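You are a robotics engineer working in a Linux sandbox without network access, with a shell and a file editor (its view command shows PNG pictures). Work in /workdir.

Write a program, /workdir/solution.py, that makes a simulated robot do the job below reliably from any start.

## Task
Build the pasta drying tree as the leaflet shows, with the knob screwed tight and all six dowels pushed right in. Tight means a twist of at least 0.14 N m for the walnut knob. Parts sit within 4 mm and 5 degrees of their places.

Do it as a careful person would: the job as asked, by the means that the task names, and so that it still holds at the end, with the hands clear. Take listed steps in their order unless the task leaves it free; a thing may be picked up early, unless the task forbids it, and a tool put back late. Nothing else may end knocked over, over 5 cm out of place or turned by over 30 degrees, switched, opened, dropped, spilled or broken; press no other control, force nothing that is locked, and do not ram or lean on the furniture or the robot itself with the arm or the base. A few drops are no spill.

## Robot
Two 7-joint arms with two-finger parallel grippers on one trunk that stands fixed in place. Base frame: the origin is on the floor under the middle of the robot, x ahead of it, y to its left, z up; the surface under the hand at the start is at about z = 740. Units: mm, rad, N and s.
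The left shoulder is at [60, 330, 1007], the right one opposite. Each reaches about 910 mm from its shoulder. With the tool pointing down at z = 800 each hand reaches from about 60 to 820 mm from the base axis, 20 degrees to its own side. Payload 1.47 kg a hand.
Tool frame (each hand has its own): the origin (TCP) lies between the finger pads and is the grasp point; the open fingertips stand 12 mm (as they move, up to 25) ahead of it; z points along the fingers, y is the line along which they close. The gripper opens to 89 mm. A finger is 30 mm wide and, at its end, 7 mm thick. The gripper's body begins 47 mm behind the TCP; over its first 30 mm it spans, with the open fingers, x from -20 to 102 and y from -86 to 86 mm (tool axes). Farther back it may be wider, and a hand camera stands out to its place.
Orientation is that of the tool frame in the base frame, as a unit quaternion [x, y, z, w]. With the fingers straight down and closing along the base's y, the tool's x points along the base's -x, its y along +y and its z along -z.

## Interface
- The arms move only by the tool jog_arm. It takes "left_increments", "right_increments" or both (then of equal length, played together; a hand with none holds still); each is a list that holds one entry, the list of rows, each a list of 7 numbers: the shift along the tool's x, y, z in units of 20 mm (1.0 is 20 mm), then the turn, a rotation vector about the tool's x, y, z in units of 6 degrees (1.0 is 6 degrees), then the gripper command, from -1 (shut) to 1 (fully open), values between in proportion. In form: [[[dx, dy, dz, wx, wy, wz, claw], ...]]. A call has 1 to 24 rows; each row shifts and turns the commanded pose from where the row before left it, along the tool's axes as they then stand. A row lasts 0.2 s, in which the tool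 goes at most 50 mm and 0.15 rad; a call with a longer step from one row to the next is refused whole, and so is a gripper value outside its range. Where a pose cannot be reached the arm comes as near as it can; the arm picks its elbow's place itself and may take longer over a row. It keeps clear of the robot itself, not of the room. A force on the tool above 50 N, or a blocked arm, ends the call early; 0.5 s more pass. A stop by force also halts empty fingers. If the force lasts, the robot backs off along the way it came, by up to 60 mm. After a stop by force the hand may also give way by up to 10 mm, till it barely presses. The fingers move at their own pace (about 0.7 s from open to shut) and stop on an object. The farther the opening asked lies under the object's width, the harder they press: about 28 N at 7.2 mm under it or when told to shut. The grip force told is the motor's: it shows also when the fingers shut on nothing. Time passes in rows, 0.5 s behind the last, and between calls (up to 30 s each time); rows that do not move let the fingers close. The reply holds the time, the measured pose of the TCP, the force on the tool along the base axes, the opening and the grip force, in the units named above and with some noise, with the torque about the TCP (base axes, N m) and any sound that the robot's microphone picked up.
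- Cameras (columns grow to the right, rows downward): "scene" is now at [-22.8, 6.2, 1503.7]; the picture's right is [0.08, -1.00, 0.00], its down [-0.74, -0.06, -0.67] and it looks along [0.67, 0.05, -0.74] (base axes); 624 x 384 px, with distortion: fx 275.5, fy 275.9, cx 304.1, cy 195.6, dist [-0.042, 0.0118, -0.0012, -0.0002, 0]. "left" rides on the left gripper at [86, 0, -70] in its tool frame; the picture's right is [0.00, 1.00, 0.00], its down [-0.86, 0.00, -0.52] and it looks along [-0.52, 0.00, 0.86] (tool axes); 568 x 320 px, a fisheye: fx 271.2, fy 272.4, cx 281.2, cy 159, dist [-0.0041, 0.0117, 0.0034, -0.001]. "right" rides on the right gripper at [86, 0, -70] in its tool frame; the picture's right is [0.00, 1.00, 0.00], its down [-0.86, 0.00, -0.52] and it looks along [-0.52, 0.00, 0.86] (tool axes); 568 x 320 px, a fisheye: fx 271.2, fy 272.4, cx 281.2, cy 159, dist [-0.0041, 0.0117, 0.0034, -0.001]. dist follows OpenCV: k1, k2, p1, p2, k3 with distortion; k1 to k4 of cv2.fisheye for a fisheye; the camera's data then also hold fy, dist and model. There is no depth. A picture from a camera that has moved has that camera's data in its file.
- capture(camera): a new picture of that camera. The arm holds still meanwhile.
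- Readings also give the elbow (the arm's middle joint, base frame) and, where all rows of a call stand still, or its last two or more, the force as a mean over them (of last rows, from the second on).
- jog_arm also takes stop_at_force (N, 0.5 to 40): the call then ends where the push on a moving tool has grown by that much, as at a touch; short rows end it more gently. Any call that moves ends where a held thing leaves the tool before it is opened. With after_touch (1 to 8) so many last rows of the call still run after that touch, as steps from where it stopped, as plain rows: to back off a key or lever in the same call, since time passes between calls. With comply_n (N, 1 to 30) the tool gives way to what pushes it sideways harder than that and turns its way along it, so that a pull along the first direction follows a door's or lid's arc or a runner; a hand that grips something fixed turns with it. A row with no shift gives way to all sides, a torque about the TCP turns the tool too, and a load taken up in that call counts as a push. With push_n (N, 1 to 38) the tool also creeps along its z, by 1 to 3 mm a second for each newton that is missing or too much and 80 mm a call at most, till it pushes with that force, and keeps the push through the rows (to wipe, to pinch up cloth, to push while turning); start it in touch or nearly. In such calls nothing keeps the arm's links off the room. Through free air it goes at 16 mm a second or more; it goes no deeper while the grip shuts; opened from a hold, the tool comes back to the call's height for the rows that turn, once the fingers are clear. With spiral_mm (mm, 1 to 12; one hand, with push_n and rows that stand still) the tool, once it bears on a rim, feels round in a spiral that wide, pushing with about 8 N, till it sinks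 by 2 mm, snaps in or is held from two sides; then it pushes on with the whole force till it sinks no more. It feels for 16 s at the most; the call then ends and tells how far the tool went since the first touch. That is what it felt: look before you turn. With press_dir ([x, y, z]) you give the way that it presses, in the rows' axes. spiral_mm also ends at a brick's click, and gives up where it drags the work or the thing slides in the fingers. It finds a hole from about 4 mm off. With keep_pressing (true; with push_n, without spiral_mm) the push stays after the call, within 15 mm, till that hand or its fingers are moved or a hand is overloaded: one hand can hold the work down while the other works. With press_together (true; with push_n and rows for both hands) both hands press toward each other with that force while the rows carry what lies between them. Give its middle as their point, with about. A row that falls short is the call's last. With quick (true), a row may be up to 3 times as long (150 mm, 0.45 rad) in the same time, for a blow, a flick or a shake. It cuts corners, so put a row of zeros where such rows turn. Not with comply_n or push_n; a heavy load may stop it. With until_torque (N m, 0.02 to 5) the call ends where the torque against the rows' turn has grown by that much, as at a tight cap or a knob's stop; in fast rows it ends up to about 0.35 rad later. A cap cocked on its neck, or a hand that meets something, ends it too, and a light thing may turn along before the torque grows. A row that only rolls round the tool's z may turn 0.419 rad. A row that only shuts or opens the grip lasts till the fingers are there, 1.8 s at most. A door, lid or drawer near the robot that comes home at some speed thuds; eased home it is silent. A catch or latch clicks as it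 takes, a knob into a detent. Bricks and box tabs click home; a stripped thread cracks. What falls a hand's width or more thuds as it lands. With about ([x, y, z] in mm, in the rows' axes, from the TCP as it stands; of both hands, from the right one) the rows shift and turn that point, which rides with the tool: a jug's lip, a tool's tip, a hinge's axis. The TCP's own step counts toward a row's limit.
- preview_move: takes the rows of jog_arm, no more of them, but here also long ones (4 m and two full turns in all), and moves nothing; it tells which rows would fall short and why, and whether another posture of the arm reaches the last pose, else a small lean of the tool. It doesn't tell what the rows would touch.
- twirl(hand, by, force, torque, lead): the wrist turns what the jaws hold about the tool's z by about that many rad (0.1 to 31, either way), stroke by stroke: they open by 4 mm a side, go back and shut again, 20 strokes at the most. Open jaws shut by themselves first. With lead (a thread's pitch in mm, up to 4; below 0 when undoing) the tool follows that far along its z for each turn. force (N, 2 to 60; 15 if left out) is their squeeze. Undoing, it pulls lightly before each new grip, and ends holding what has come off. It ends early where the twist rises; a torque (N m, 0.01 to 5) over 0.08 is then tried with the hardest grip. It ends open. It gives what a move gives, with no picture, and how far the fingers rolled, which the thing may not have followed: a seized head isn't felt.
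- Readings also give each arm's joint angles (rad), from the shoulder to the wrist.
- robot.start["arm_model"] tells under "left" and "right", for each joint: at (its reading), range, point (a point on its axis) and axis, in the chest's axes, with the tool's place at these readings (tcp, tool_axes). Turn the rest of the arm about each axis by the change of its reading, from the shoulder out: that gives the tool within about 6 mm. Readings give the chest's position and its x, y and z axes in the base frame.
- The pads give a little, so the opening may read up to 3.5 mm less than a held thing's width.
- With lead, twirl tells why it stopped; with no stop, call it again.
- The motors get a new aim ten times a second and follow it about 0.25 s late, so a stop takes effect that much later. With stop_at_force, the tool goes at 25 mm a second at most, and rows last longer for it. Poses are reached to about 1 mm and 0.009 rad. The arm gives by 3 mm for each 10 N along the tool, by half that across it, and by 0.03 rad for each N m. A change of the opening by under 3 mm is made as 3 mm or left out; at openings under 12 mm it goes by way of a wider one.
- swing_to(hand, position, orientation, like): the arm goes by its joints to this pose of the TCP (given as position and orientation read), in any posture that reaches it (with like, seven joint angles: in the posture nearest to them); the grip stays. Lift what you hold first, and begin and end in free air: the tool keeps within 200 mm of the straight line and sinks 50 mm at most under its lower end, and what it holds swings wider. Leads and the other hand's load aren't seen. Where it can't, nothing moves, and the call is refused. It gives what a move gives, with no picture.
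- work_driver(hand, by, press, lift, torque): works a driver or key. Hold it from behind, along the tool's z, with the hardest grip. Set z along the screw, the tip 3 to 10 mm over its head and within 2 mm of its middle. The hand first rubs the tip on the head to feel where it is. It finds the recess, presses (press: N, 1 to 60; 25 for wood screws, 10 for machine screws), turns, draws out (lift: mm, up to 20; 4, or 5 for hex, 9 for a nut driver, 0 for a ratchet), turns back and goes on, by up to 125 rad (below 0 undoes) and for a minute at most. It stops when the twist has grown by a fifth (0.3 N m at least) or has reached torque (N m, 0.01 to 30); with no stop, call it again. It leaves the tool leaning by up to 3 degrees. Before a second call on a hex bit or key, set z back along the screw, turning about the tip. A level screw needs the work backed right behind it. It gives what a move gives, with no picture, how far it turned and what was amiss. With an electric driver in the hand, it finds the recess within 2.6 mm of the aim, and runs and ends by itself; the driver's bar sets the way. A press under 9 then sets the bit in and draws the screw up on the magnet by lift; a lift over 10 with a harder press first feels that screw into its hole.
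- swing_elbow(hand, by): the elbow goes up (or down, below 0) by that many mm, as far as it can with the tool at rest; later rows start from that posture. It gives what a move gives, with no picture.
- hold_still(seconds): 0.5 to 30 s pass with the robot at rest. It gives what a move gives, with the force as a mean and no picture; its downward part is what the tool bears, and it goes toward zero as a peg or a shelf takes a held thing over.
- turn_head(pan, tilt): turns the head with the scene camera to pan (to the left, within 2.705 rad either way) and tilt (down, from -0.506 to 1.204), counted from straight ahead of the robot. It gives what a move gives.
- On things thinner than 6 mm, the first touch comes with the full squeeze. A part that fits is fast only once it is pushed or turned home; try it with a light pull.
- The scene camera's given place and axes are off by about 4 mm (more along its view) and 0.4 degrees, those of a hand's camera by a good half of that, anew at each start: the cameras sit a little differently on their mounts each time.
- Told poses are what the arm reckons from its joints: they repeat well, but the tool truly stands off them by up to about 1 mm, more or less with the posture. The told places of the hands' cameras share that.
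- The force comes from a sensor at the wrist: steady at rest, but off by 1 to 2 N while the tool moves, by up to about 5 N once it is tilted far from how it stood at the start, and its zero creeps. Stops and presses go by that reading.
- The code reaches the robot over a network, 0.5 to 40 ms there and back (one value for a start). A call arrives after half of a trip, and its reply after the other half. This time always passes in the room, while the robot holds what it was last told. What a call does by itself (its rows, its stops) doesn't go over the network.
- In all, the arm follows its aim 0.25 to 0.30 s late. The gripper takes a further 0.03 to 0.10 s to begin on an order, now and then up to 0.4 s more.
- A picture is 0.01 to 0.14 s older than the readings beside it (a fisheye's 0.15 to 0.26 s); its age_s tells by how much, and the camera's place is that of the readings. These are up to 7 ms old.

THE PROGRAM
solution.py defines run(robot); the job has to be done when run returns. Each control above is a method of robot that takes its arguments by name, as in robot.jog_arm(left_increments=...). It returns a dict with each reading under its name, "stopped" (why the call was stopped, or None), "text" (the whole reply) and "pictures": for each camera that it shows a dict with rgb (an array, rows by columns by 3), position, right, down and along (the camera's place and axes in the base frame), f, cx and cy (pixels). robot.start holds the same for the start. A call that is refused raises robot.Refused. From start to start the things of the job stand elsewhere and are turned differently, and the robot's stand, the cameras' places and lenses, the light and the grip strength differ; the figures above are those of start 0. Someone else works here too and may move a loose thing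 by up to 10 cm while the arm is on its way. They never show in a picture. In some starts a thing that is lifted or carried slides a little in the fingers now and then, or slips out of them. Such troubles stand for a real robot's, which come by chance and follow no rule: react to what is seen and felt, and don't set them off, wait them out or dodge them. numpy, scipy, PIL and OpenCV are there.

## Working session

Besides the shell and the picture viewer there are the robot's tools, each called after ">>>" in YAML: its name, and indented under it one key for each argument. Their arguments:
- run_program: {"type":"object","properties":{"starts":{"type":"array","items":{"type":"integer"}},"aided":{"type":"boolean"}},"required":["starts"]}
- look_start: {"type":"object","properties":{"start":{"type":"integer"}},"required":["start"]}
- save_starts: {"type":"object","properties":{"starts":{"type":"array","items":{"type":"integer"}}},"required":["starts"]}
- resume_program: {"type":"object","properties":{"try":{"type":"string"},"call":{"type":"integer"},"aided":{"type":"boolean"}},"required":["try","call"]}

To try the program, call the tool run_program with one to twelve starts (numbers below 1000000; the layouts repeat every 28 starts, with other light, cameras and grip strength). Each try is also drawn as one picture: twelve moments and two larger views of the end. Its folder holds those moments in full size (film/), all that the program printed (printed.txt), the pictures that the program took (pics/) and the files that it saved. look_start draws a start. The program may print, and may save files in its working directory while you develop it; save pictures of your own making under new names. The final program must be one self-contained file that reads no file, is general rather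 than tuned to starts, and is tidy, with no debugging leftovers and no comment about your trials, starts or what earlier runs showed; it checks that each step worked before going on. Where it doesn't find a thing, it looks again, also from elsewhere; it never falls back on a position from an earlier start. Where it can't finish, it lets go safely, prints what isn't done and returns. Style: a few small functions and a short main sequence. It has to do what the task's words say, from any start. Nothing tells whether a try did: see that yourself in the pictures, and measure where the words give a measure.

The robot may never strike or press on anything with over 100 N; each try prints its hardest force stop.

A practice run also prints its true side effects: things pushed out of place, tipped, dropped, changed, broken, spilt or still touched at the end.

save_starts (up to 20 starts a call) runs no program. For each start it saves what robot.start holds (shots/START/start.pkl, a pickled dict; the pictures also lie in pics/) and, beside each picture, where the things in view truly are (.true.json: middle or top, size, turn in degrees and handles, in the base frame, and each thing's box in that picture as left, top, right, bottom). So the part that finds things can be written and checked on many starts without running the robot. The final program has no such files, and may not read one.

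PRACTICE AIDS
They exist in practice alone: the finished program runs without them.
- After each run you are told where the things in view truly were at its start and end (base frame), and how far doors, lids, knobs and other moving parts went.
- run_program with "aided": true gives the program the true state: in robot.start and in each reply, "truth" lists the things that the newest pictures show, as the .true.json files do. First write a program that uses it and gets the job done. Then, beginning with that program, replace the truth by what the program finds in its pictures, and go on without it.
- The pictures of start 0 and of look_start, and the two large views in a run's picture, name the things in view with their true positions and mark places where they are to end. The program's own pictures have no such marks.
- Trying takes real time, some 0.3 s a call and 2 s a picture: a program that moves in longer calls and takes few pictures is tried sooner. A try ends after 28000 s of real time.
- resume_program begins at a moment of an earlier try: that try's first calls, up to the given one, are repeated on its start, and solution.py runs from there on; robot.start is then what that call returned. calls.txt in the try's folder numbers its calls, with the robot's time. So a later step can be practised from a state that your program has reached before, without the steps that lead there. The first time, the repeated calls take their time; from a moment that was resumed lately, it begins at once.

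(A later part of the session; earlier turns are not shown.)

```bash
cd /workdir; ls; wc -l src/*.py; cat mk.sh dev/y.sh; cat src/*.py | head -700
```

```text
__pycache__
dev
mk.sh
pics
runs
shots
solution.py
src
start0
  133 src/10_base.py
  254 src/20_vision.py
  245 src/30_motion.py
  153 src/40_bench.py
  170 src/50_handling.py
  295 src/60_steps.py
 1250 total
#!/bin/sh
# ./mk.sh | ./mk.sh final | ./mk.sh RUN STEP
cd /workdir; cat src/*.py > solution.py
if [ "$1" != final ]; then
python - "$@" >> solution.py <<'PY'
import sys,pickle
if len(sys.argv)>2:
    i,n,state=pickle.load(open(f'runs/{sys.argv[1]}/states.pkl','rb'))[int(sys.argv[2])]
    st=pickle.load(open(f"shots/{int(sys.argv[1].split('start')[1])%28}/start.pkl",'rb'))
    st={k:st[k] for k in('arm_model','chest position')}
    print('\n_RESUME='+repr((i,n,state,pickle.dumps(st)))); print('resume at call',n,file=sys.stderr)
else: print('\n_RESUME=None')
PY
cat dev/debug.py >> solution.py; fi
python -m py_compile solution.py; wc -l solution.py
#!/bin/sh
# dev/y.sh file : experiment with the debug wrapper
cd /workdir; (cat src/*.py $1; echo "_RESUME=None"; cat dev/debug.py) > solution.py; python -m py_compile solution.py
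"""Builds the pasta drying tree: post into foot, hub, knob, then six dowels.

Poses are 4 x 4 matrices in the base frame; lengths are in mm, angles in degrees unless they are
joint angles. A part's own z is its axis, and its own x is the normal of one of its flats.
"""
import copy
from contextlib import suppress
from itertools import product

import cv2
import numpy as np
from scipy.spatial.transform import Rotation

X, Y, Z = np.eye(3)
TABLE = 740.0
FOOT_RADIUS, SOCKET_TOP, SOCKET_DEPTH = 85.0, 64.0, 40.0
POST_SHOULDER, POST_TENON, POST_LENGTH = 270.0, 304.0, 316.0
HUB_FLAT, HUB_HEIGHT, KNOB_HEIGHT = 40.0, 36.0, 36.0
HOLE_HEIGHT, HOLE_SLOPE, HOLE_DEPTH = 20.0, 8.0, 26.0
DOWEL_LENGTH, DOWEL_RADIUS, REST_HEIGHT = 200.0, 5.0, 17.0
LENGTHS = {"foot": SOCKET_TOP, "disc": SOCKET_TOP, "post": POST_LENGTH, "hub": HUB_HEIGHT, "knob": KNOB_HEIGHT,
           "dowel": DOWEL_LENGTH, "rest": REST_HEIGHT}
OPEN, ARM_GIVE = 89.0, 0.42


class Trouble(Exception):
    """A step did not work out."""


# ---------------------------------------------------------------- geometry

def unit(v):
    return np.asarray(v, float) / np.linalg.norm(v)


def pose(at=(0, 0, 0), turn=(0, 0, 0)):
    """A pose from a place and a rotation vector in degrees."""
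    T = np.eye(4)
    T[:3, :3], T[:3, 3] = Rotation.from_rotvec(turn, degrees=True).as_matrix(), at
    return T


def frame(at, z, x):
    """The pose at a place with this z axis and its x axis as near to x as may be."""
    z = unit(z)
    y = unit(np.cross(z, x))
    T = pose(at)
    T[:3, :3] = np.column_stack([np.cross(y, z), y, z])
    return T


def inv(T):
    return np.linalg.inv(T)


def carry(T, points):
    return np.asarray(points, float) @ T[:3, :3].T + T[:3, 3]


def moved(T, by):
    """The pose shifted along the base axes."""
    return pose(by) @ T


def turn_of(T):
    return Rotation.from_matrix(T[:3, :3]).as_rotvec(degrees=True)


def heading(v):
    return np.degrees(np.arctan2(v[1], v[0]))


def level(angle):
    return np.array([np.cos(np.radians(angle)), np.sin(np.radians(angle)), 0])


def wrap(angle, period=360):
    return (angle + period / 2) % period - period / 2


def apart(a, b):
    """Distance over the table between two places."""
    return np.hypot(a[0] - b[0], a[1] - b[1])


def leaning(at, towards, tilt):
    """Tool pose with the fingers tilted from straight down to a heading, the camera on top."""
    return pose(at, towards * Z) @ pose(turn=180 * X) @ pose(turn=tilt * Y)


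# ---------------------------------------------------------------- shapes of the parts

def ring(sides, radius, z=0.0):
    """Corners of a regular polygon whose flats lie at this radius."""
    a = (np.arange(sides) + 0.5) * 2 * np.pi / sides
    return np.column_stack([np.cos(a), np.sin(a), 0 * a]) * radius / np.cos(np.pi / sides) + z * Z


def solid(sides, *profile):
    return np.vstack([ring(sides, radius, z) for radius, z in profile])


def hole_mouth(face):
    """Pose of a dowel hole in the hub's frame; its z points out along the dowel."""
    return pose(turn=60 * face * Z) @ pose((HUB_FLAT, 0, HOLE_HEIGHT), (90 - HOLE_SLOPE) * Y)


# Each part: convex solids, the colour channel that sets it off, and rims of dark holes.
DISC = solid(240, (83, 0), (84.7, 3), (84.7, 20), (84, 22.6), (82.5, 24.8), (79.5, 26))
SHAPES = {
    "foot": ([DISC], "blue", [ring(6, 13.1, SOCKET_TOP)]),
    "disc": ([DISC], "blue", []),
    "post": ([solid(6, (11, 0), (13, 2), (13, POST_SHOULDER)),
              solid(6, (9, POST_SHOULDER), (9, POST_TENON - 2), (7, POST_TENON))], "warm", []),
    "hub": ([solid(6, (39, 0), (HUB_FLAT, 1), (HUB_FLAT, 35), (39, HUB_HEIGHT))], "warm",
            [ring(6, 9.1, HUB_HEIGHT)]
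            + [carry(hole_mouth(k) @ pose(turn=HOLE_SLOPE * Y), ring(16, 5.0)) for k in range(6)]),
    "knob": ([solid(32, (12.7, 0), (12.7, 4), (10, 8.6)),
              solid(32, (10, 8.6), (16.6, 16.5), (16.6, 27.6), (15.1, 30.6), (3, 36.2))], "warm", []),
    "dowel": ([solid(24, (3.5, 0), (5, 1.5), (5, DOWEL_LENGTH - 1.5), (3.5, DOWEL_LENGTH))],
              "blue", []),
}


def kind_of(name):
    return name.split()[0]


def fingertip(width):
    """How far the fingertips stand ahead of the TCP at an opening."""
    return np.interp(width, (0, 15, 30, 45, 60, 75, OPEN), (23.3, 23.5, 23, 21.5, 19, 15.3, 10.3))


# ---------------------------------------------------------------- seeing

HAND_CAMERA = frame((86, 0, -70), (-0.517, 0, 0.856), Y)
CHANNELS = {"light": (0.33, 0.34, 0.33), "blue": (0, 0.2, 0.8), "warm": (2.2, -2, -0.2)}


class View:
    """A picture together with the pose of the camera that took it."""

    def __init__(self, picture, camera=None):
        self.lens = picture
        self.rgb = cv2.GaussianBlur(picture["rgb"].astype(np.float32), (0, 0), 0.6)
        self.camera = camera if camera is not None else frame(
            picture["position"], picture["along"], picture["right"])
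        self.clear = np.zeros(self.rgb.shape[:2], np.uint8)
        self.clear[3:-3, 3:-3] = 1

    def project(self, points):
        x, y, z = np.moveaxis(carry(inv(self.camera), points), -1, 0)
        k = self.lens["dist"]
        if self.lens["model"] == "fisheye":
            r = np.hypot(x, y) + 1e-9
            a = np.minimum(np.arctan2(r, z), 1.6)
            scale = a * np.polyval([k[3], k[2], k[1], k[0], 1], a * a) / r
            u, v = x * scale, y * scale
        else:
            x, y = x / np.maximum(z, 1), y / np.maximum(z, 1)
            r2 = np.minimum(x * x + y * y, 3)
            scale = np.polyval([k[4], k[1], k[0], 1], r2)
            u = x * scale + 2 * k[2] * x * y + k[3] * (r2 + 2 * x * x)
            v = y * scale + 2 * k[3] * x * y + k[2] * (r2 + 2 * y * y)
        return np.stack([u * self.lens["f"] + self.lens["cx"],
                         v * self.lens["fy"] + self.lens["cy"]], -1)

    def hide(self, corners):
        """Marks the pixels behind a convex body as hidden."""
        halfway = (corners[:, None] + corners).reshape(-1, 3) / 2
        hull = cv2.convexHull(self.project(halfway).round().astype(np.int32))
        cv2.fillConvexPoly(self.clear, hull, 0)
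        cv2.polylines(self.clear, [hull], True, 0, 5)

    def edges(self, points, along, bright, channel, reach):
        """Looks across model edges for a step in colour, up to reach pixels off.

        Gives where each was found, its normal, and which are in view and which were found."""
        at = self.project(points)
        t = self.project(points + 0.1 * along) - at
        t /= np.linalg.norm(t, axis=1, keepdims=True) + 1e-12
        n = t[:, ::-1] * (1, -1)
        n *= np.sign(((self.project(points + 0.1 * bright) - at) * n).sum(1, keepdims=True))
        s = np.arange(-reach - 1, reach + 1.01, 0.25)
        line = at[:, None] + s[:, None] * n[:, None]
        colours = sum(sample(self.rgb, line + k * t[:, None]) for k in (-1, 0, 1)) / 3
        steps, s = colours[:, 6:] - colours[:, :-6], s[3:-3]
        if channel == "any":
            rise = np.linalg.norm(steps, axis=2)
        else:
            rise = steps @ np.array(CHANNELS[channel])
        i = np.clip((rise * (1 - 0.5 * (s / reach) ** 2)).argmax(1), 2, len(s) - 3)
        a, b, c = (rise[np.arange(len(i)), i + k] for k in (-2, 0, 2))
        off = s[i] + 0.25 * np.clip((a - c) / np.minimum(a - 2 * b + c, -1e-6), -2, 2)
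        found = at + off[:, None] * n
        in_view = sample(self.clear, at[None], cv2.INTER_NEAREST)[0] > 0
        in_view &= sample(self.clear, found[None], cv2.INTER_NEAREST)[0] > 0
        return found, n, in_view, in_view & (b > 6) & (np.abs(off) < reach - 0.3)


def sample(image, pixels, how=cv2.INTER_CUBIC):
    pixels = np.clip(pixels, -100, 2000).astype(np.float32)
    return cv2.remap(image, pixels[..., 0], pixels[..., 1], how)


def along_edges(corners, inside, spacing):
    """Points spread round a closed outline, with its direction and the way to its inside."""
    sides = np.roll(corners, -1, 0) - corners
    lengths = np.linalg.norm(sides, axis=1)
    ends = np.cumsum(lengths)
    s = np.arange(spacing / 2, ends[-1], spacing)
    i = np.searchsorted(ends, s)
    points = corners[i] + sides[i] * (1 - (ends[i] - s) / lengths[i])[:, None]
    return points, sides[i] / lengths[i, None], (inside - points) / 10


def outline(name, eye, channel=None):
    """The edges of a part as seen from an eye given in the part's frame."""
    solids, usual, rims = SHAPES[name]
    centre = np.vstack(solids).mean(0)
    spacing = np.clip(np.linalg.norm(centre - eye) / 90, 1.5, 4)
    axis = np.clip(eye[2], solids[0][:, 2].min(), solids[-1][:, 2].max()) * Z
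    sight = inv(frame(eye, axis - eye, (0.31, 0.42, 0.85)))

    def flat(points):
        p = carry(sight, points)
        return (1000 * p[:, :2] / np.maximum(p[:, 2:], 1e-3)).astype(np.float32)

    hulls = [cv2.convexHull(flat(s), returnPoints=False)[:, 0] for s in solids]
    for corners, hull in zip(solids, hulls):
        edge = along_edges(corners[hull], corners.mean(0), spacing)
        free = np.ones(len(edge[0]), bool)
        for other, cover in zip(solids, hulls):
            if other is not corners:
                cover = flat(other[cover])
                free &= [cv2.pointPolygonTest(cover, (float(u), float(v)), True) < -2
                         for u, v in flat(edge[0])]
        if free.any():
            yield [part[free] for part in edge], channel or usual
    for rim in rims:
        facing = unit(np.cross(rim[1] - rim[0], rim[2] - rim[1])) @ unit(eye - rim[0])
        if facing > 0.3:
            points, along, inward = along_edges(rim, rim.mean(0), spacing * 0.6)
            yield (points, along, -inward), "light"


def fit(edges_from, T, views, about, leeway, reaches):
    """Moves a model from the pose T until its edges lie on those in the views.

    leeway is how far it may shift and turn along the axes of the pose about; reaches are the search
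    widths in pixels, round by round. Gives the pose and the share of its visible edges that were
    met, counted along its worst axis."""
    x, leeway, rest = np.zeros(6), np.array(leeway, float), inv(about) @ T
    model = lambda x: about @ pose(x[:3], x[3:]) @ rest
    for reach in reaches:
        now, seen, good = model(x), [], []
        for view in views:
            for (points, along, bright), channel in edges_from(carry(inv(now), view.camera[:3, 3])):
                found, normal, visible, sharp = view.edges(
                    carry(now, points), along @ now[:3, :3].T, bright @ now[:3, :3].T, channel, reach)
                seen.append((view, points[visible], found[visible], normal[visible]))
                good.extend(sharp[visible])
        if sum(good) < 12:
            return T, 0.0

        def misses(now):
            return np.concatenate([((view.project(carry(now, points)) - found) * normal).sum(1)
                                   for view, points, found, normal in seen])

        miss = misses(now)
        slope = np.column_stack([(misses(model(x + d)) - miss) / 0.01 for d in 0.01 * np.eye(6)])
        step = np.zeros(6)
        for spread in max(reach, 3) * np.array([1, 0.5, 0.3, 0.2, 0.2, 0.2]):
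            weight = np.array(good) / (1 + ((miss + slope @ step) / spread) ** 2) ** 2 / (1 + spread ** 2)
            step = -np.linalg.solve(slope.T * weight @ slope + np.diag(leeway ** -2),
                                    slope.T * weight @ miss + x / leeway ** 2)
        x = x + step
    miss = misses(model(x))
    nudges = [pose(0.1 * X), pose(0.1 * Y), pose(0.1 * Z), pose(turn=0.2 * Z)]
    pulls = np.column_stack([misses(model(x) @ nudge) - miss for nudge in nudges]) ** 2 + 1e-7
    return model(x), (np.array(good) / (1 + miss ** 4) @ pulls / pulls.sum(0)).min()


def fit_part(name, T, views, about, leeway, channel=None):
    return fit(lambda eye: outline(kind_of(name), eye, channel), T, views, about, leeway, (12, 8, 5, 3, 3, 2, 2, 2))


def finger_edges(width):
    """The outline of the open finger pads as the hand's own camera sees it."""
    tip, y = fingertip(width), width / 2
    lines = [((15.5, y + 2.7, tip), (15.5, y + 5.2, tip), Z, 6),
             ((15.5, y + 7, tip - 1.5), (15.5, y + 7, tip - 13), Y, 8),
             ((12, y - 1.04, tip - 0.5), (-12, y - 0.76, tip - 0.5), -Y, 12),
             ((-15, y, tip - 4), (-15, y, tip - 30), -Y, 12)]
    rows = [np.array([p, unit(np.subtract(b, a)), out]) * (1, side, 1)
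            for side in (1, -1) for a, b, out, n in lines for p in np.linspace(a, b, n)]
    return [(np.swapaxes(rows, 0, 1), "light")]


def band(a, low, high):
    return (a >= low) & (a <= high)


def bar(u, v, length, low, high):
    return (np.abs(u) < length / 2) & band(np.abs(v), low, high)


# For each thing: the height of its map, its size, its possible headings and its patches of colour.
PATTERNS = {
    "foot": (26, 110, [0], lambda u, v: {"white": band(np.hypot(u, v), 58, 78), "not white": np.hypot(u, v) < 24,
                                         "not pale": band(np.hypot(u, v), 92, 104)}),
    "hub": (22, 76, [0], lambda u, v: {"beech": band(np.hypot(u, v), 16, 36),
                                       "paint": band(np.hypot(u, v), 58, 72)}),
    "knob": (20, 40, [0], lambda u, v: {"walnut": np.hypot(u, v) < 13, "paint": band(np.hypot(u, v), 27, 38)}),
    "post": (15, 170, range(0, 180, 3), lambda u, v: {
        "beech": bar(u, v, 300, 0, 9), "paint": bar(u, v, 340, 22, 34)}),
    "dowel": (10, 120, range(0, 180, 2), lambda u, v: {
        "pale": bar(u, v, 200, 0, 3), "not pale": bar(u, v, 240, 0, 14) & ~bar(u, v, 210, 0, 9)}),
    "rest": (17, 170, range(0, 180, 2), lambda u, v: {
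        "pale": bar(u, v, 200, 0, 110) & (np.abs(v % 40 - 20) < 3),
        "not pale": bar(u, v, 240, 0, 125) & ((np.abs(v % 40 - 20) > 12) | (np.abs(u) > 105))}),
    "leaflet": (0, 230, range(-30, 31, 2), lambda u, v: {
        "pale": bar(v, u - 20, 410, 0, 20), "paint": bar(v, u + 15, 410, 0, 15)}),
< truncated lines 359-438 >
... :3, :3], -1, -2) + T[..., None, :3, 3]
    return np.concatenate([centres, np.broadcast_to(balls[:, 3:], centres[..., :1].shape)], -1)


BULK = {
    "foot": np.vstack([(0, 0, 42, 36), *[(*p, 20) for p in ring(16, 66, 8)], *[(*p, 22) for p in ring(8, 38, 4)]]),
    "post": beads(10 * Z, 305 * Z, 16),
    "hub": np.array([(*p, 23) for p in ring(6, 23, 18)]),
    "knob": np.array([(0, 0, 19, 19)]),
    "dowel": beads(0 * Z, DOWEL_LENGTH * Z, 6),
    "rest": np.vstack([beads((-100, v, REST_HEIGHT), (100, v, REST_HEIGHT), 6) for v in range(-100, 101, 40)]),
}


def hand_bulk(width):
    """The gripper and its camera as balls in the tool frame."""
    y, tip = width / 2, fingertip(width)
    finger = np.array([(9, y + 4, tip - 6, 6), (-9, y + 4, tip - 6, 6), (9, y + 4, tip - 18, 7),
                       (-9, y + 4, tip - 18, 7), (0, y + 8, tip - 36, 16), (0, y + 17, tip - 56, 21),
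                       (0, 42, -80, 28)])
    return np.vstack([finger, finger * (1, -1, 1, 1), beads((0, 0, -90), (0, 0, -200), 44),
                      (86, 0, -76, 27), (62, 0, -112, 24), (-55, 0, -110, 24)])


class Arm:
    """The kinematics of one arm. Postures come in stacks, one row of joint angles each."""

    REST = np.array([0, 0, 0, 1.8, 0, 0.6, 0])
    STIFF = np.array([0.3, 0.3, 1, 0.3, 0.3, 0.1, 0.1])

    def __init__(self, start, side):
        model = start["arm_model"][side]
        chest = np.array(start["chest position"])
        self.zero, (self.low, self.high) = np.array(model["at"]), np.transpose(model["range"])
        self.home = frame(chest + model["tcp"], model["tool_axes"][2], model["tool_axes"][0])
        self.lines, self.twists = np.zeros((7, 4, 2)), np.zeros((7, 4, 4))
        for i, (point, axis) in enumerate(zip(chest + model["point"], map(unit, model["axis"]))):
            self.lines[i] = np.column_stack([(*point, 1), (*axis, 0)])
            self.twists[i, :3] = np.column_stack([np.cross(np.eye(3), axis), np.cross(point, axis)])
        self.shoulder = self.lines[0, :3, 0]

    def chain(self, q):
        """Tool poses, with a point on each joint's axis and that axis."""
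        T, lines = np.eye(4), []
        for angle, twist, line in zip((q - self.zero).T[..., None, None], self.twists, self.lines):
            T = T @ (np.eye(4) + np.sin(angle) * twist + (1 - np.cos(angle)) * (twist @ twist))
            lines.append(T @ line)
        lines = np.stack(lines, 1)
        return T @ self.home, lines[..., :3, 0], lines[..., :3, 1]

    def solve(self, goals, q, relax=25):
        """Postures for tool poses, from first guesses; also tells which reach them."""
        for k in range(relax + 8):
            T, points, axes = self.chain(q)
            turn = Rotation.from_matrix(goals[..., :3, :3] @ np.swapaxes(T[:, :3, :3], 1, 2))
            miss = np.hstack([(goals[..., :3, 3] - T[:, :3, 3]) / 300, turn.as_rotvec()])[..., None]
            Jt = np.concatenate([np.cross(axes, T[:, None, :3, 3] - points) / 300, axes], 2)
            J = np.swapaxes(Jt, 1, 2)
            ease = ((self.REST - q) * self.STIFF * (0.3 if k < relax else 0))[..., None]
            damping = np.eye(6) * (1e-2 if k < relax else 3e-4)
            step = (Jt @ np.linalg.solve(J @ Jt + damping, miss - J @ ease) + ease)[..., 0]
            step /= np.maximum(1, np.abs(step).max(1, keepdims=True) / 0.4)
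            q = np.clip(q + step, self.low + 0.15, self.high - 0.15)
        return q, np.linalg.norm(miss, axis=(1, 2)) < 0.002

    def guesses(self, goal):
        q = np.tile(self.REST, (6, 1))
        q[:, 0] = np.radians(heading(goal[:3, 3] - self.shoulder)) * self.lines[0, 2, 1]
        q[:, 4], q[:, 5] = (-1.2, 0, 1.2) * 2, np.repeat((0.8, -0.6), 3)
        q[:, 6] = -q[:, 4]
        return q

    def strain(self, q):
        """Grows as a posture nears a joint's stop, a stretched elbow or a straight wrist."""
        to_stop = np.minimum(q - self.low, self.high - q)
        return (4 * np.maximum(0, 0.6 - to_stop).sum(1) + 3 * np.maximum(0, 1.1 - q[:, 3])
                + 2 * np.maximum(0, 0.3 - np.abs(q[:, 5])) + 0.1 * np.abs(q[:, 2::2]).sum(1))

    def bulk(self, q, carried):
        """The arm and what it carries as balls."""
        T, points, _ = self.chain(q)
        links = [points[:, a] + t * (points[:, b] - points[:, a]) for a, b, t in
                 [(1, 3, 0.6), (1, 3, 1), (3, 5, 0.25), (3, 5, 0.5), (3, 5, 0.75), (3, 5, 1), (5, 6, 1)]]
        radii = np.broadcast_to(np.array([75, 75, 65, 60, 60, 58, 52])[:, None], (len(q), 7, 1))
        return np.concatenate([np.concatenate([np.stack(links, 1), radii], 2), placed(T, carried)], 1)


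class Hand(Arm):
    """One arm of the robot with its gripper and camera."""

    def __init__(self, bench, side):
        super().__init__(bench.robot.start, side)
        self.bench, self.side, self.claw = bench, side, 1.0
        self.mount, self.trust = HAND_CAMERA, 0.0
        self.load, self.grasp = None, None

    def read(self, name):
        return np.array(self.bench.reply[f"{self.side}_{name}"])

    @property
    def tool(self):
        T = pose(self.read("position"))
        T[:3, :3] = Rotation.from_quat(self.read("orientation")).as_matrix()
        return T

    @property
    def other(self):
        return self.bench.left if self is self.bench.right else self.bench.right

    @property
    def width(self):
        return float(self.read("gripper_width"))

    def carried(self, width=None):
        balls = hand_bulk(self.width if width is None else width)
        return np.vstack([balls, placed(self.grasp, BULK[kind_of(self.load)])]) if self.load else balls

    def increments(self, rows):
        """Rows of shifts (mm) and turns (degrees) in the tool's axes as jog_arm takes them."""
        rows = [[*map(float, np.divide(row, (20, 20, 20, 6, 6, 6))), self.claw] for row in rows]
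        return {f"{self.side}_increments": [rows]}

    def jog(self, rows, **options):
        return not any(self.bench.call("jog_arm", **self.increments(rows[i:i + 24]), **options)["stopped"]
                       for i in range(0, len(rows), 24))

    def rows_to(self, goal, count):
        """Rows that take the tool straight to a pose."""
        way = inv(self.tool) @ goal
        shift, turn = way[:3, 3] / count, turn_of(way) / count
        return [[*carry(pose(turn=-turn * i), shift), *turn] for i in range(count)]

    def go(self, goal, step=20.0, exact=False, **options):
        """Moves the tool straight to a pose; False if it was stopped on the way."""
        for tolerance in (0.2, 1.0)[:1 + exact]:
            way = inv(self.tool) @ goal
            size = max(np.linalg.norm(way[:3, 3]), 3 * np.linalg.norm(turn_of(way)))
            if size > tolerance and not self.jog(self.rows_to(goal, int(size / step) + 1) + STILL * 2, **options):
                return False
        return True

    def grip(self, width):
        self.claw = float(np.clip(2 * width / OPEN - 1, -1, 1))
        self.jog(STILL * 4)
        return self.width

    def open(self):
        if self.width < OPEN - 2:
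            self.grip(OPEN)

    def choose(self, plans, width=None, spare=(), costs=0):
        """Of several plans, each a row of tool poses, takes the easiest that is free all along.

        The things in spare may be touched after the first pose. Gives the plan's number and its
        first posture, or None."""
        plans = np.array(plans)
        if not len(plans):
            return None
        q = np.vstack([np.vstack([self.guesses(plan[0]), self.read("joint angles")]) for plan in plans])
        cost = np.repeat(costs + np.zeros(len(plans)), 7)
        for i, goals in enumerate(np.repeat(plans, 7, 0).swapaxes(0, 1)):
            q, reached = self.solve(goals, q, relax=0 if i else 35)
            first = q if i == 0 else first
            gap = self.bench.gap(self, self.bulk(q, self.carried(width)), spare if i else ())
            cost += (self.strain(q) + np.maximum(0, 1 - gap / 25)) / plans.shape[1]
            cost[~reached | (gap < (0 if i else 6))] = np.inf
        cost += 0.08 * np.abs(first - self.read("joint angles")).sum(1)
        return (cost.argmin() // 7, first[cost.argmin()]) if np.isfinite(cost.min()) else None

    def route(self, goal):
        """Postures to pass through on a free way to a goal posture."""
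        start, carried = self.read("joint angles"), self.carried()
        gap = lambda q: self.bench.gap(self, self.bulk(q, carried))
        ends = gap(np.array([start, goal]))

        def free(a, b):
            q = np.linspace(a, b, int(np.abs(b - a).max() / 0.03) + 2)
            need = np.min([end - 2 + 60 * np.abs(q - at).max(1) for end, at in zip(ends, (start, goal))], 0)
            return bool((gap(q) > np.minimum(need, 25)).all())

        if free(start, goal):
            return [goal]
        random = np.random.default_rng(0)
        stops = start + random.random((500, 1)) * (goal - start)
        stops += random.normal(size=stops.shape) * random.uniform(0.1, 0.7, (500, 1))
        stops = np.clip(stops, self.low + 0.15, self.high - 0.15)
        stops = sorted(stops[gap(stops) > 35], key=lambda q: np.abs(q - start).sum() + np.abs(q - goal).sum())
        outward, inward = [], []
        for q in stops:
            leaves, arrives = free(start, q), free(q, goal)
            if leaves and arrives:
                return [q, goal]
            pairs = [(q, b) for b in inward[:8]] if leaves else [(a, q) for a in outward[:8]] if arrives else []
            for a, b in pairs:
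                if free(a, b):
                    return [a, b, goal]
            outward += [q] * leaves
            inward += [q] * arrives
        raise Trouble(f"the {self.side} hand has no free way")

    def travel(self, plans, **options):
        """Takes the arm to the start of the best plan and gives that plan's number."""
        choice = self.choose(plans, **options)
        if choice is None:
            raise Trouble(f"the {self.side} hand cannot get there")
        for stop in self.route(choice[1]):
            start = self.read("joint angles")
            for q in np.linspace(start, stop, int(np.abs(stop - start).max() / 0.7) + 2)[1:]:
                T = self.chain(q[None])[0][0]
                reply = self.bench.call(
                    "swing_to", hand=self.side, position=T[:3, 3].tolist(), like=q.tolist(),
                    orientation=Rotation.from_matrix(T[:3, :3]).as_quat().tolist())
                if reply["stopped"]:
                    raise Trouble(f"the {self.side} arm was stopped: {reply['stopped']}")
        self.bench.call("hold_still", seconds=0.6)
        return choice[0]

    def park(self):
        side = np.sign(self.shoulder[1])
        self.travel([[leaning((330, side * 620, 1080), side * 45, 30)]])

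    def look(self):
        """Takes a picture. Open fingers in it show how the camera sits on its mount."""
        picture = self.bench.robot.capture(camera=self.side)["pictures"][self.side]
        if self.width > OPEN - 1 and self.trust < 0.97:
            T, share = fit(lambda eye: finger_edges(self.width), np.eye(4), [View(picture, HAND_CAMERA)],
                           np.eye(4), (2, 2, 3, 0.2, 0.2, 0.2), (14, 8, 4, 2, 2))
            if share > self.trust:
                self.mount, self.trust = inv(T) @ HAND_CAMERA, share
        return self.bench.masked(View(picture, self.tool @ self.mount))


# ---------------------------------------------------------------- the things on the table

class Bench:
    """The robot's hands, and where the things on its table are believed to be."""

    def __init__(self, robot):
        self.robot, self.reply = robot, robot.start
        self.hands = self.left, self.right = Hand(self, "left"), Hand(self, "right")
        self.parts, self.built = {}, ["foot"]
        self.table, self.size, self.leaflet = None, None, pose((760, 0, TABLE))

    def call(self, control, **arguments):
        """Runs a control of the robot, and notices when a part has left the fingers."""
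        self.reply = getattr(self.robot, control)(**arguments)
        for hand in self.hands:
            if hand.load and hand.width < OPENINGS[hand.load][1]:
                name, hand.load = hand.load, None
                raise Trouble(f"the {name} has slipped out of the fingers")
        return self.reply

    def go_both(self, left, right):
        """Moves both tools a short way at once."""
        self.call("jog_arm", **self.left.increments(self.left.rows_to(left, 1) + STILL),
                  **self.right.increments(self.right.rows_to(right, 1) + STILL))

    def inside(self, places):
        """How far places lie within the table's edge."""
        return (self.size - np.abs(carry(inv(self.table), places)[..., :2])).min(-1)

    def gap(self, hand, balls, spare=()):
        """For each set of balls, the least distance to the room, the parts and the other arm.

        A held part also has to stay over the table."""
        other = hand.other
        things = np.vstack([other.bulk(other.read("joint angles")[None], other.carried())[0]]
                           + [placed(T, BULK[kind_of(name)]) for name, T in self.parts.items()
                              if name not in (*spare, hand.load, other.load)])
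        centres, radii = balls[..., :3], balls[..., 3]
        squares = (centres ** 2).sum(-1)[..., None] - 2 * centres @ things[:, :3].T + (things[:, :3] ** 2).sum(1)
        u, v, w = np.moveaxis(carry(inv(self.leaflet), centres), -1, 0)
        gaps = [(np.sqrt(np.abs(squares)) - things[:, 3]).min(-1), w + 6,
                np.max([0.34 * w - 0.94 * u, np.abs(v) - 220, w - 275], 0),
                np.maximum(800 - np.abs(centres[..., 1]), w - 200)]
        over = self.inside(centres[:, -len(BULK[hand.load]):].mean(1)) if hand.load else np.inf
        return np.minimum((np.min(gaps, 0) - radii).min(-1), over)

    def masked(self, view):
        """The view with the fingers of both hands marked as hidden."""
        for hand in self.hands:
            y, tip = hand.width / 2, fingertip(hand.width)
            pad = product((-16, 16), (y - 1, y + 8), (tip, tip - 40))
            link = [*product((-16, 16), (y + 3, y + 17), (tip - 26, tip - 42)),
                    *product((-20, 20), (12, 55), (-75, -60))]
            for corners, side in product((list(pad), link), (1, -1)):
                view.hide(carry(hand.tool, np.multiply(corners, (1, side, 1))))
        return view

    def cleared(self, view, name):
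        """A copy of the view in which held parts, and those built on top of this one, are hidden."""
        view = copy.deepcopy(view)
        above = self.built[self.built.index(name) + 1:] if name in self.built else []
        held = [(hand.load, hand.tool @ hand.grasp) for hand in self.hands if hand.load]
        for other, T in held + [(other, self.parts[other]) for other in above]:
            for corners in SHAPES[kind_of(other)][0]:
                view.hide(carry(T, corners))
        return view
```

```bash
cd /workdir; sed -n 185,254p src/20_vision.py; sed -n 1,15p src/30_motion.py
```

```text
        "pale": bar(u, v, 200, 0, 3), "not pale": bar(u, v, 240, 0, 14) & ~bar(u, v, 210, 0, 9)}),
    "rest": (17, 170, range(0, 180, 2), lambda u, v: {
        "pale": bar(u, v, 200, 0, 110) & (np.abs(v % 40 - 20) < 3),
        "not pale": bar(u, v, 240, 0, 125) & ((np.abs(v % 40 - 20) > 12) | (np.abs(u) > 105))}),
    "leaflet": (0, 230, range(-30, 31, 2), lambda u, v: {
        "pale": bar(v, u - 20, 410, 0, 20), "paint": bar(v, u + 15, 410, 0, 15)}),
}


class Plan:
    """A view redrawn as a map of one level over the table, sorted into kinds of surface."""

    CELL = 2.5
    GRID = np.stack(np.meshgrid(np.arange(250, 1100, CELL), np.arange(-760, 760, CELL), [TABLE],
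                                indexing="ij"), -1)[:, :, 0]

    def __init__(self, view, height):
        pixels = view.project(self.GRID + height * Z)
        rgb = np.log(np.maximum(sample(view.rgb, pixels, cv2.INTER_LINEAR), 4))
        self.seen = (sample(view.clear, pixels, cv2.INTER_NEAREST) > 0) & (rgb.max(2) > np.log(12))
        tint = rgb[..., ::2] - rgb[..., 1:2]
        middle = tint[self.seen & band(self.GRID[..., 0], 450, 850) & (np.abs(self.GRID[..., 1]) < 600)]
        if len(middle) < 500:
            raise Trouble("the table is not in view")
        green = np.median(middle[middle[:, 0] <= np.percentile(middle[:, 0], 30)], 0)
        red, blue = np.moveaxis(tint - green, 2, 0)
        bare = (self.seen & (np.abs(red) < 0.1) & (np.abs(blue) < 0.12)).astype(np.float32)
        nearby = lambda a: cv2.blur(a, (71, 71))
        usual = np.median(rgb[bare > 0, 1])
        light = rgb[..., 1] - (nearby(bare * rgb[..., 1]) + 0.01 * usual) / (nearby(bare) + 0.01)
        pale = (light + blue > 0.15) & (red > 0.06)
        beech = (red - blue > 0.55) & (red > 0.25) & (light > -0.45)
        self.kinds = {
            "paint": (bare > 0) | ((red < 0.28) & (blue < -0.03) & (np.abs(light - 0.1) < 0.25)),
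            "beech": beech, "walnut": (red > 0.3) & (light < -0.25),
            "pale": pale, "not pale": ~pale, "white": pale & ~beech, "not white": beech | ~pale}

    def table_top(self):
        """The pose of the table's top, and its half length and width."""
        paint = cv2.morphologyEx((self.kinds["paint"] & self.seen).astype(np.uint8), cv2.MORPH_OPEN, np.ones((5, 5)))
        _, labels, sizes, _ = cv2.connectedComponentsWithStats(paint)
        cells = self.GRID[labels == 1 + sizes[1:, -1].argmax(), :2].astype(np.float32)
        centre, size, angle = cv2.minAreaRect(cells)
        return pose((*centre, TABLE), angle * Z), np.divide(size, 2)

    def share(self, kind, patch):
        """For each cell, the share of a patch round it that shows this kind of surface."""
        shown = np.where(self.seen, self.kinds[kind], 0.4).astype(np.float32)
        return cv2.filter2D(shown, -1, (patch / patch.sum()).astype(np.float32), borderType=cv2.BORDER_CONSTANT)


def sightings(kind, view, count=1):
    """The best matches of a thing's pattern in a view, as score, place and heading."""
    height, size, headings, patches = PATTERNS[kind]
    plan = Plan(view, height)
    half = size // plan.CELL
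    x, y = np.mgrid[-half:half + 1, -half:half + 1] * plan.CELL
    best, turned = np.zeros((2, *plan.seen.shape))
    for angle in headings:
        c, s, _ = level(angle)
        score = np.prod([plan.share(*patch) for patch in patches(c * x + s * y, c * y - s * x).items()], 0)
        turned[score > best] = angle
        best = np.maximum(best, score)
    found = []
    for _ in range(count):
        cell = np.unravel_index(best.argmax(), best.shape)
        found.append((best[cell], plan.GRID[cell], turned[cell]))
        u, v, _ = np.moveaxis(carry(inv(pose(plan.GRID[cell], turned[cell] * Z)), plan.GRID), -1, 0)
        best[bar(u, v, 2 * size, 0, size if len(headings) == 1 else 15)] = 0
    return found


# ---------------------------------------------------------------- moving

STILL = [np.zeros(6)]


def beads(a, b, radius):
    """Balls (x, y, z, radius) strung from a to b."""
    count = int(np.linalg.norm(np.subtract(b, a)) / max(radius, 12)) + 2
    return np.column_stack([np.linspace(a, b, count), np.full(count, radius)])


def placed(T, balls):
    """Balls carried by a pose, or by each of a stack of poses."""
```

```bash
cd /workdir; sed -n 64,153p src/40_bench.py; cat src/50_handling.py
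```

```text
        held = [(hand.load, hand.tool @ hand.grasp) for hand in self.hands if hand.load]
        for other, T in held + [(other, self.parts[other]) for other in above]:
            for corners in SHAPES[kind_of(other)][0]:
                view.hide(carry(T, corners))
        return view

    def survey(self):
        """Clears the view and finds the table, the tree and the loose parts with the head's camera."""
        names = ["dowel"] * ("dowel" in self.parts) if "knob" in self.built else ["rest", "post", "hub", "knob"]
        names = ["foot"] + [name for name in names if name not in (*self.built, self.left.load, self.right.load)]
        for hand in self.hands:
            hover(hand) if hand.load else hand.park()
        for pan, tilt, enough in ((0, 0.85, 0.55), (0.25, 0.75, 0.5), (-0.25, 0.95, 0.45), (0, 0.85, 0.35)):
            self.call("turn_head", pan=pan, tilt=tilt)
            view = View(self.robot.capture(camera="scene")["pictures"]["scene"])
            if self.table is None:
                self.table, self.size = Plan(view, 0).table_top()
                _, place, angle = sightings("leaflet", view)[0]
                self.leaflet = pose(place, angle * Z)
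            for name in list(names):
                score, place, angle = sightings(name, self.cleared(view, "post"))[0]
                print("SEAT sighting", name, round(score, 2), place, angle)
                if score < enough:
                    continue
                names.remove(name)
                if name != "foot" or "post" not in self.built:
                    self.parts[name] = resting(name, place, angle)[0]
                elif apart(place, self.parts[name][:3, 3]) > 18:
                    self.move(name, moved(self.parts[name], place - self.parts[name][:3, 3]))
            if not names:
                return
        raise Trouble("not found: " + ", ".join(names))

    def guesses(self, name, view):
        """Poses near which a part may be, the likeliest first."""
        believed = self.parts[name]
        yield believed
        if name in self.built[1:]:
            for (radius, count), turn in product(((0, 1), (10, 5), (24, 10)), (20, -20, 0)):
                yield from (believed @ pose(radius * level(360 * k / count), turn * Z) for k in range(count))
            return
        for _, place, angle in sightings(name, view, 2):
            if apart(place, middle(name, believed)) < 160:
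                standing = name == "foot" and "post" in self.built
                yield from [moved(believed, place - believed[:3, 3])] if standing else resting(name, place, angle)

    def find(self, name, view):
        """Measures a part that rests on the table or in the tree; False if the view does not show it."""
        shape = "disc" if name == "foot" and "post" in self.built else name
        view, before, fits = self.cleared(view, name), middle(name, self.parts[name]), []
        for guess in self.guesses(name, view):
            rise, lean = (1, 6) if name == "knob" and guess[2, 2] < 0.99 else (2 if name == "dowel" else 0.3, 0.05)
            leeway = (15, 15, rise, lean, lean, 0.05 if shape == "disc" else 15)
            T, share = fit_part(shape, guess, [view], pose(middle(name, guess)), leeway)
            another = name == "dowel" and apart(middle(name, T), before) > 22
            fits.append((share - 0.35 * another, share, T))
            if fits[-1][0] > 0.9:
                break
        _, share, T = max(fits, key=lambda result: result[0])
        if share > 0.55:
            self.move(name, T)
        return share > 0.55

    def build(self, name, T):
        self.parts[name] = T
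        self.built.append(name)

    def move(self, name, T):
        """Notes a part's new pose; a part of the tree takes the others along."""
        change = T @ inv(self.parts[name])
        for other in self.built if name in self.built else [name]:
            self.parts[other] = change @ self.parts[other]


def middle(name, T):
    return carry(T, LENGTHS[kind_of(name)] / 2 * Z)


def resting(kind, place, angle):
    """The poses in which a part may rest at a place where its pattern was seen."""
    def lying(height, angle, rise=0):
        return frame(place + height * Z, level(angle) + rise * Z, Z) @ pose(-LENGTHS[kind] / 2 * Z)

    if kind == "post":
        return [lying(13, angle + 180), lying(13, angle)]
    if kind == "dowel":
        return [lying(REST_HEIGHT, angle + 180), lying(DOWEL_RADIUS, angle + 180)]
    if kind == "knob":
        return [pose(place), pose(place + KNOB_HEIGHT * Z, 180 * X), *(lying(16.6, 45 * k, 0.27) for k in range(8))]
    return [pose(place, (angle + turn) * Z) for turn in (0, 20, 40)]


# ---------------------------------------------------------------- handling parts

# For each part: the opening to come with, and the range of the opening once it is held.
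OPENINGS = {"post": (50, 23, 31), "hub": (OPEN, 75, 82), "knob": (60, 28, 36), "dowel": (30, 5, 11.5)}
IN_FINGERS = (4, 0.5, 4, 0.5, 4, 0.5)


def fingers_low(G, width):
    """How far over the table the fingertips are at a tool pose."""
    return carry(G, list(product((-15, 15), (-width / 2, width / 2), [fingertip(0)])))[:, 2].min() - TABLE


def slant(grasp):
    """The tilt of the tool at which a part in this grasp stands upright."""
    return np.degrees(np.arctan2(grasp[0, 2], -grasp[2, 2]))


def grasps(bench, name):
    """The tool poses that can take a resting part, each with a cost."""
    T, found = bench.parts[name], []
    if name == "post":
        return [(T @ leaning((14.6, 0, 100), 180, 75), 0)]
    if name == "hub":
        best = 50 if apart(bench.parts["foot"][:3, 3], bench.right.shoulder) < 780 else 70
        return [(T @ leaning(28 * Z, 30 + 60 * k, tilt), abs(tilt - best) / 12)
                for k in range(6) for tilt in (35, 50, 60)]
    if name == "knob":
        headings = range(-180, 180, 30) if abs(T[2, 2]) > 0.9 else heading(T[:3, 2]) + np.array([0, 180])
        for towards, tilt in product(headings, (0, 35, 58, -32)):
            G = leaning(carry(T, 22 * Z), towards, tilt) @ pose(-11 * Z)
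            G = moved(G, max(0, 1.5 - fingers_low(G, 0)) * Z)
            found.append((G, abs(slant(inv(G) @ T) - 5) / 3))
        return found
    for way, roll in product((1, -1), (0, 10, -10, 20, -20, 30, -30)):
        axis = frame(middle(name, T), Z, way * T[:3, 2]) @ pose(-30 * X, roll * X)
        rise = (7.5 if axis[2, 3] > TABLE + 11 else 1) - fingers_low(axis @ leaning((0, 0, 0), 0, 55), 38)
        found.append((axis @ leaning(rise / np.cos(np.radians(roll)) * Z, 0, 55), abs(roll) / 12))
    return found


def backed(T, by=60):
    """A tool pose drawn back and up from T."""
    return moved(T, by * (0.7 * Z - T[:3, 2]))


def approaches(bench, name):
    """The ways to pick a part up, as arguments for a hand's choose or travel."""
    options, costs = zip(*grasps(bench, name))
    return dict(plans=[[backed(G), G, moved(G, 70 * Z)] for G in options], costs=costs,
                spare=[name, "rest"], width=OPENINGS[name][0])


def change(name, before, after):
    """How far a part has moved, in mm, with a degree counted as one."""
    turn = turn_of(inv(before) @ after)[:2 if name == "knob" else 3]
    return max(np.linalg.norm(middle(name, after) - middle(name, before)), np.linalg.norm(turn))


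def pick_up(hand, name):
    """Takes a part off the table, checking its place up to the moment the fingers close."""
    bench, (opening, least, most) = hand.bench, OPENINGS[name]
    for _ in range(6):
        believed, ways = bench.parts[name], approaches(bench, name)
        hand.open()
        planned = ways["plans"][hand.travel(**ways)][1]
        start = hand.tool
        if not bench.find(name, hand.look()):
            raise Trouble(f"the {name} is not where it was")
        if change(name, believed, bench.parts[name]) > 8:
            continue
        grasp = min((G for G, _ in grasps(bench, name)), key=lambda G: np.linalg.norm(G[:3, :3] - planned[:3, :3]))
        hand.grip(opening)
        hand.go(backed(grasp, 25))
        hand.go(grasp, exact=True, stop_at_force=7)
        believed = bench.parts[name]
        if (np.linalg.norm((hand.tool - grasp)[:3, 3]) < 2.5 and bench.find(name, hand.look())
                and change(name, believed, bench.parts[name]) < 2.5):
            break
        hand.go(start)
    else:
        raise Trouble(f"the {name} does not stay in place")
    if not least < hand.grip(0) < most:
        raise Trouble(f"the fingers missed the {name}")
    hand.load, hand.grasp = name, inv(hand.tool) @ bench.parts[name]
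    if name == "dowel" and hand.grasp[2, 2] > 0:
        hand.grasp = hand.grasp @ pose(DOWEL_LENGTH * Z, 180 * X)
    hand.go(moved(hand.tool, 70 * Z), step=12)
    check_load(hand, [hand.look()])


def check_load(hand, views):
    """Measures how the held part sits in the fingers."""
    slips = [pose((x, 0, z), turn * Y) for x, z, turn in product((0, 9, -9), (0, 9, -9), (0, 12, -12))]
    best, share = None, 0
    for slip in slips:
        best, share = max([(best, share)] + [
            fit_part(hand.load, hand.tool @ slip @ hand.grasp, views, hand.tool, IN_FINGERS, channel)
            for channel in (None, "any")], key=lambda result: result[1])
        if share > 0.6:
            break
    if share < 0.3:
        raise Trouble(f"the {hand.load} is not seen in the fingers")
    hand.grasp = inv(hand.tool) @ best


def let_go(hand, back=60):
    """Opens the fingers round a part that stands by itself, and draws back."""
    if hand.load:
        hand.bench.parts[hand.load] = hand.tool @ hand.grasp
    hand.load = None
    hand.grip(min(hand.width + 22, OPEN))
    hand.go(backed(hand.tool, back))


def hover(hand, side=None):
    """Takes the held part to just over a free spot of the table, ready to be laid down.

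    The spot lies near the given y, or else on the hand's own side."""
    bench, name = hand.bench, hand.load
    near = (560, (150 if hand is bench.left else -470) if side is None else side)
    tilts = wrap(slant(hand.grasp) + np.array([90, -90] if name in ("post", "dowel") else [0, 90, -90, 180]))
    tilt = tilts[np.argmin(np.maximum(np.abs(tilts - 14), 52))]
    height = TABLE - carry(leaning((0, 0, 0), 0, tilt) @ hand.grasp, np.vstack(SHAPES[name][0]))[:, 2].min()
    others = np.vstack([placed(T, BULK[kind_of(other)]) for other, T in bench.parts.items() if other != name])
    spots = []
    for x, y, towards in product(range(440, 800, 60), range(-530, 500, 60), range(0, 360, 45)):
        G = leaning((x, y, height), towards, tilt)
        balls = placed(G @ hand.grasp, BULK[name])
        room = np.linalg.norm(balls[:, None, :2] - others[:, :2], axis=2).min()
        if room > 50 and bench.inside(balls[:, :3]).min() > 110:
            spots.append((apart(near, (x, y)) / 200 - min(room, 150) / 150, [moved(G, 30 * Z), moved(G, 8 * Z)]))
    spots = sorted(spots, key=lambda spot: spot[0])[:80]
    hand.travel([plan for _, plan in spots], costs=[cost for cost, _ in spots])


def put_down(hand, side=None):
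    """Lays the held part on the table, upright if the grasp allows."""
    hover(hand, side)
    hand.go(moved(hand.tool, -18 * Z), stop_at_force=3)
    hand.go(moved(hand.tool, -22 * Z), step=1.5, stop_at_force=3)
    press(hand, -Z, 1.5, rows=12)
    let_go(hand)


def bring_within_reach(hand, name):
    """Has the other hand fetch a part that this one cannot get at."""
    if hand.load != name and hand.choose(**approaches(hand.bench, name)) is None:
        hand.park()
        pick_up(hand.other, name)
        put_down(hand.other, 60)
        hand.other.park()


def take(hand, name):
    """Gets a part into a hand as building needs it: the knob has to be held from straight above."""
    for _ in range(6):
        if hand.load != name:
            bring_within_reach(hand, name)
            pick_up(hand, name)
        if name != "knob" or abs(slant(hand.grasp)) < 8:
            return
        put_down(hand)
    raise Trouble(f"the {name} does not stay upright")


def press(hand, way, force, rows=10, **options):
    """Pushes the tool along a direction with a force."""
    hand.jog(STILL * rows, push_n=force, press_dir=(way @ hand.tool[:3, :3]).tolist(), **options)
```

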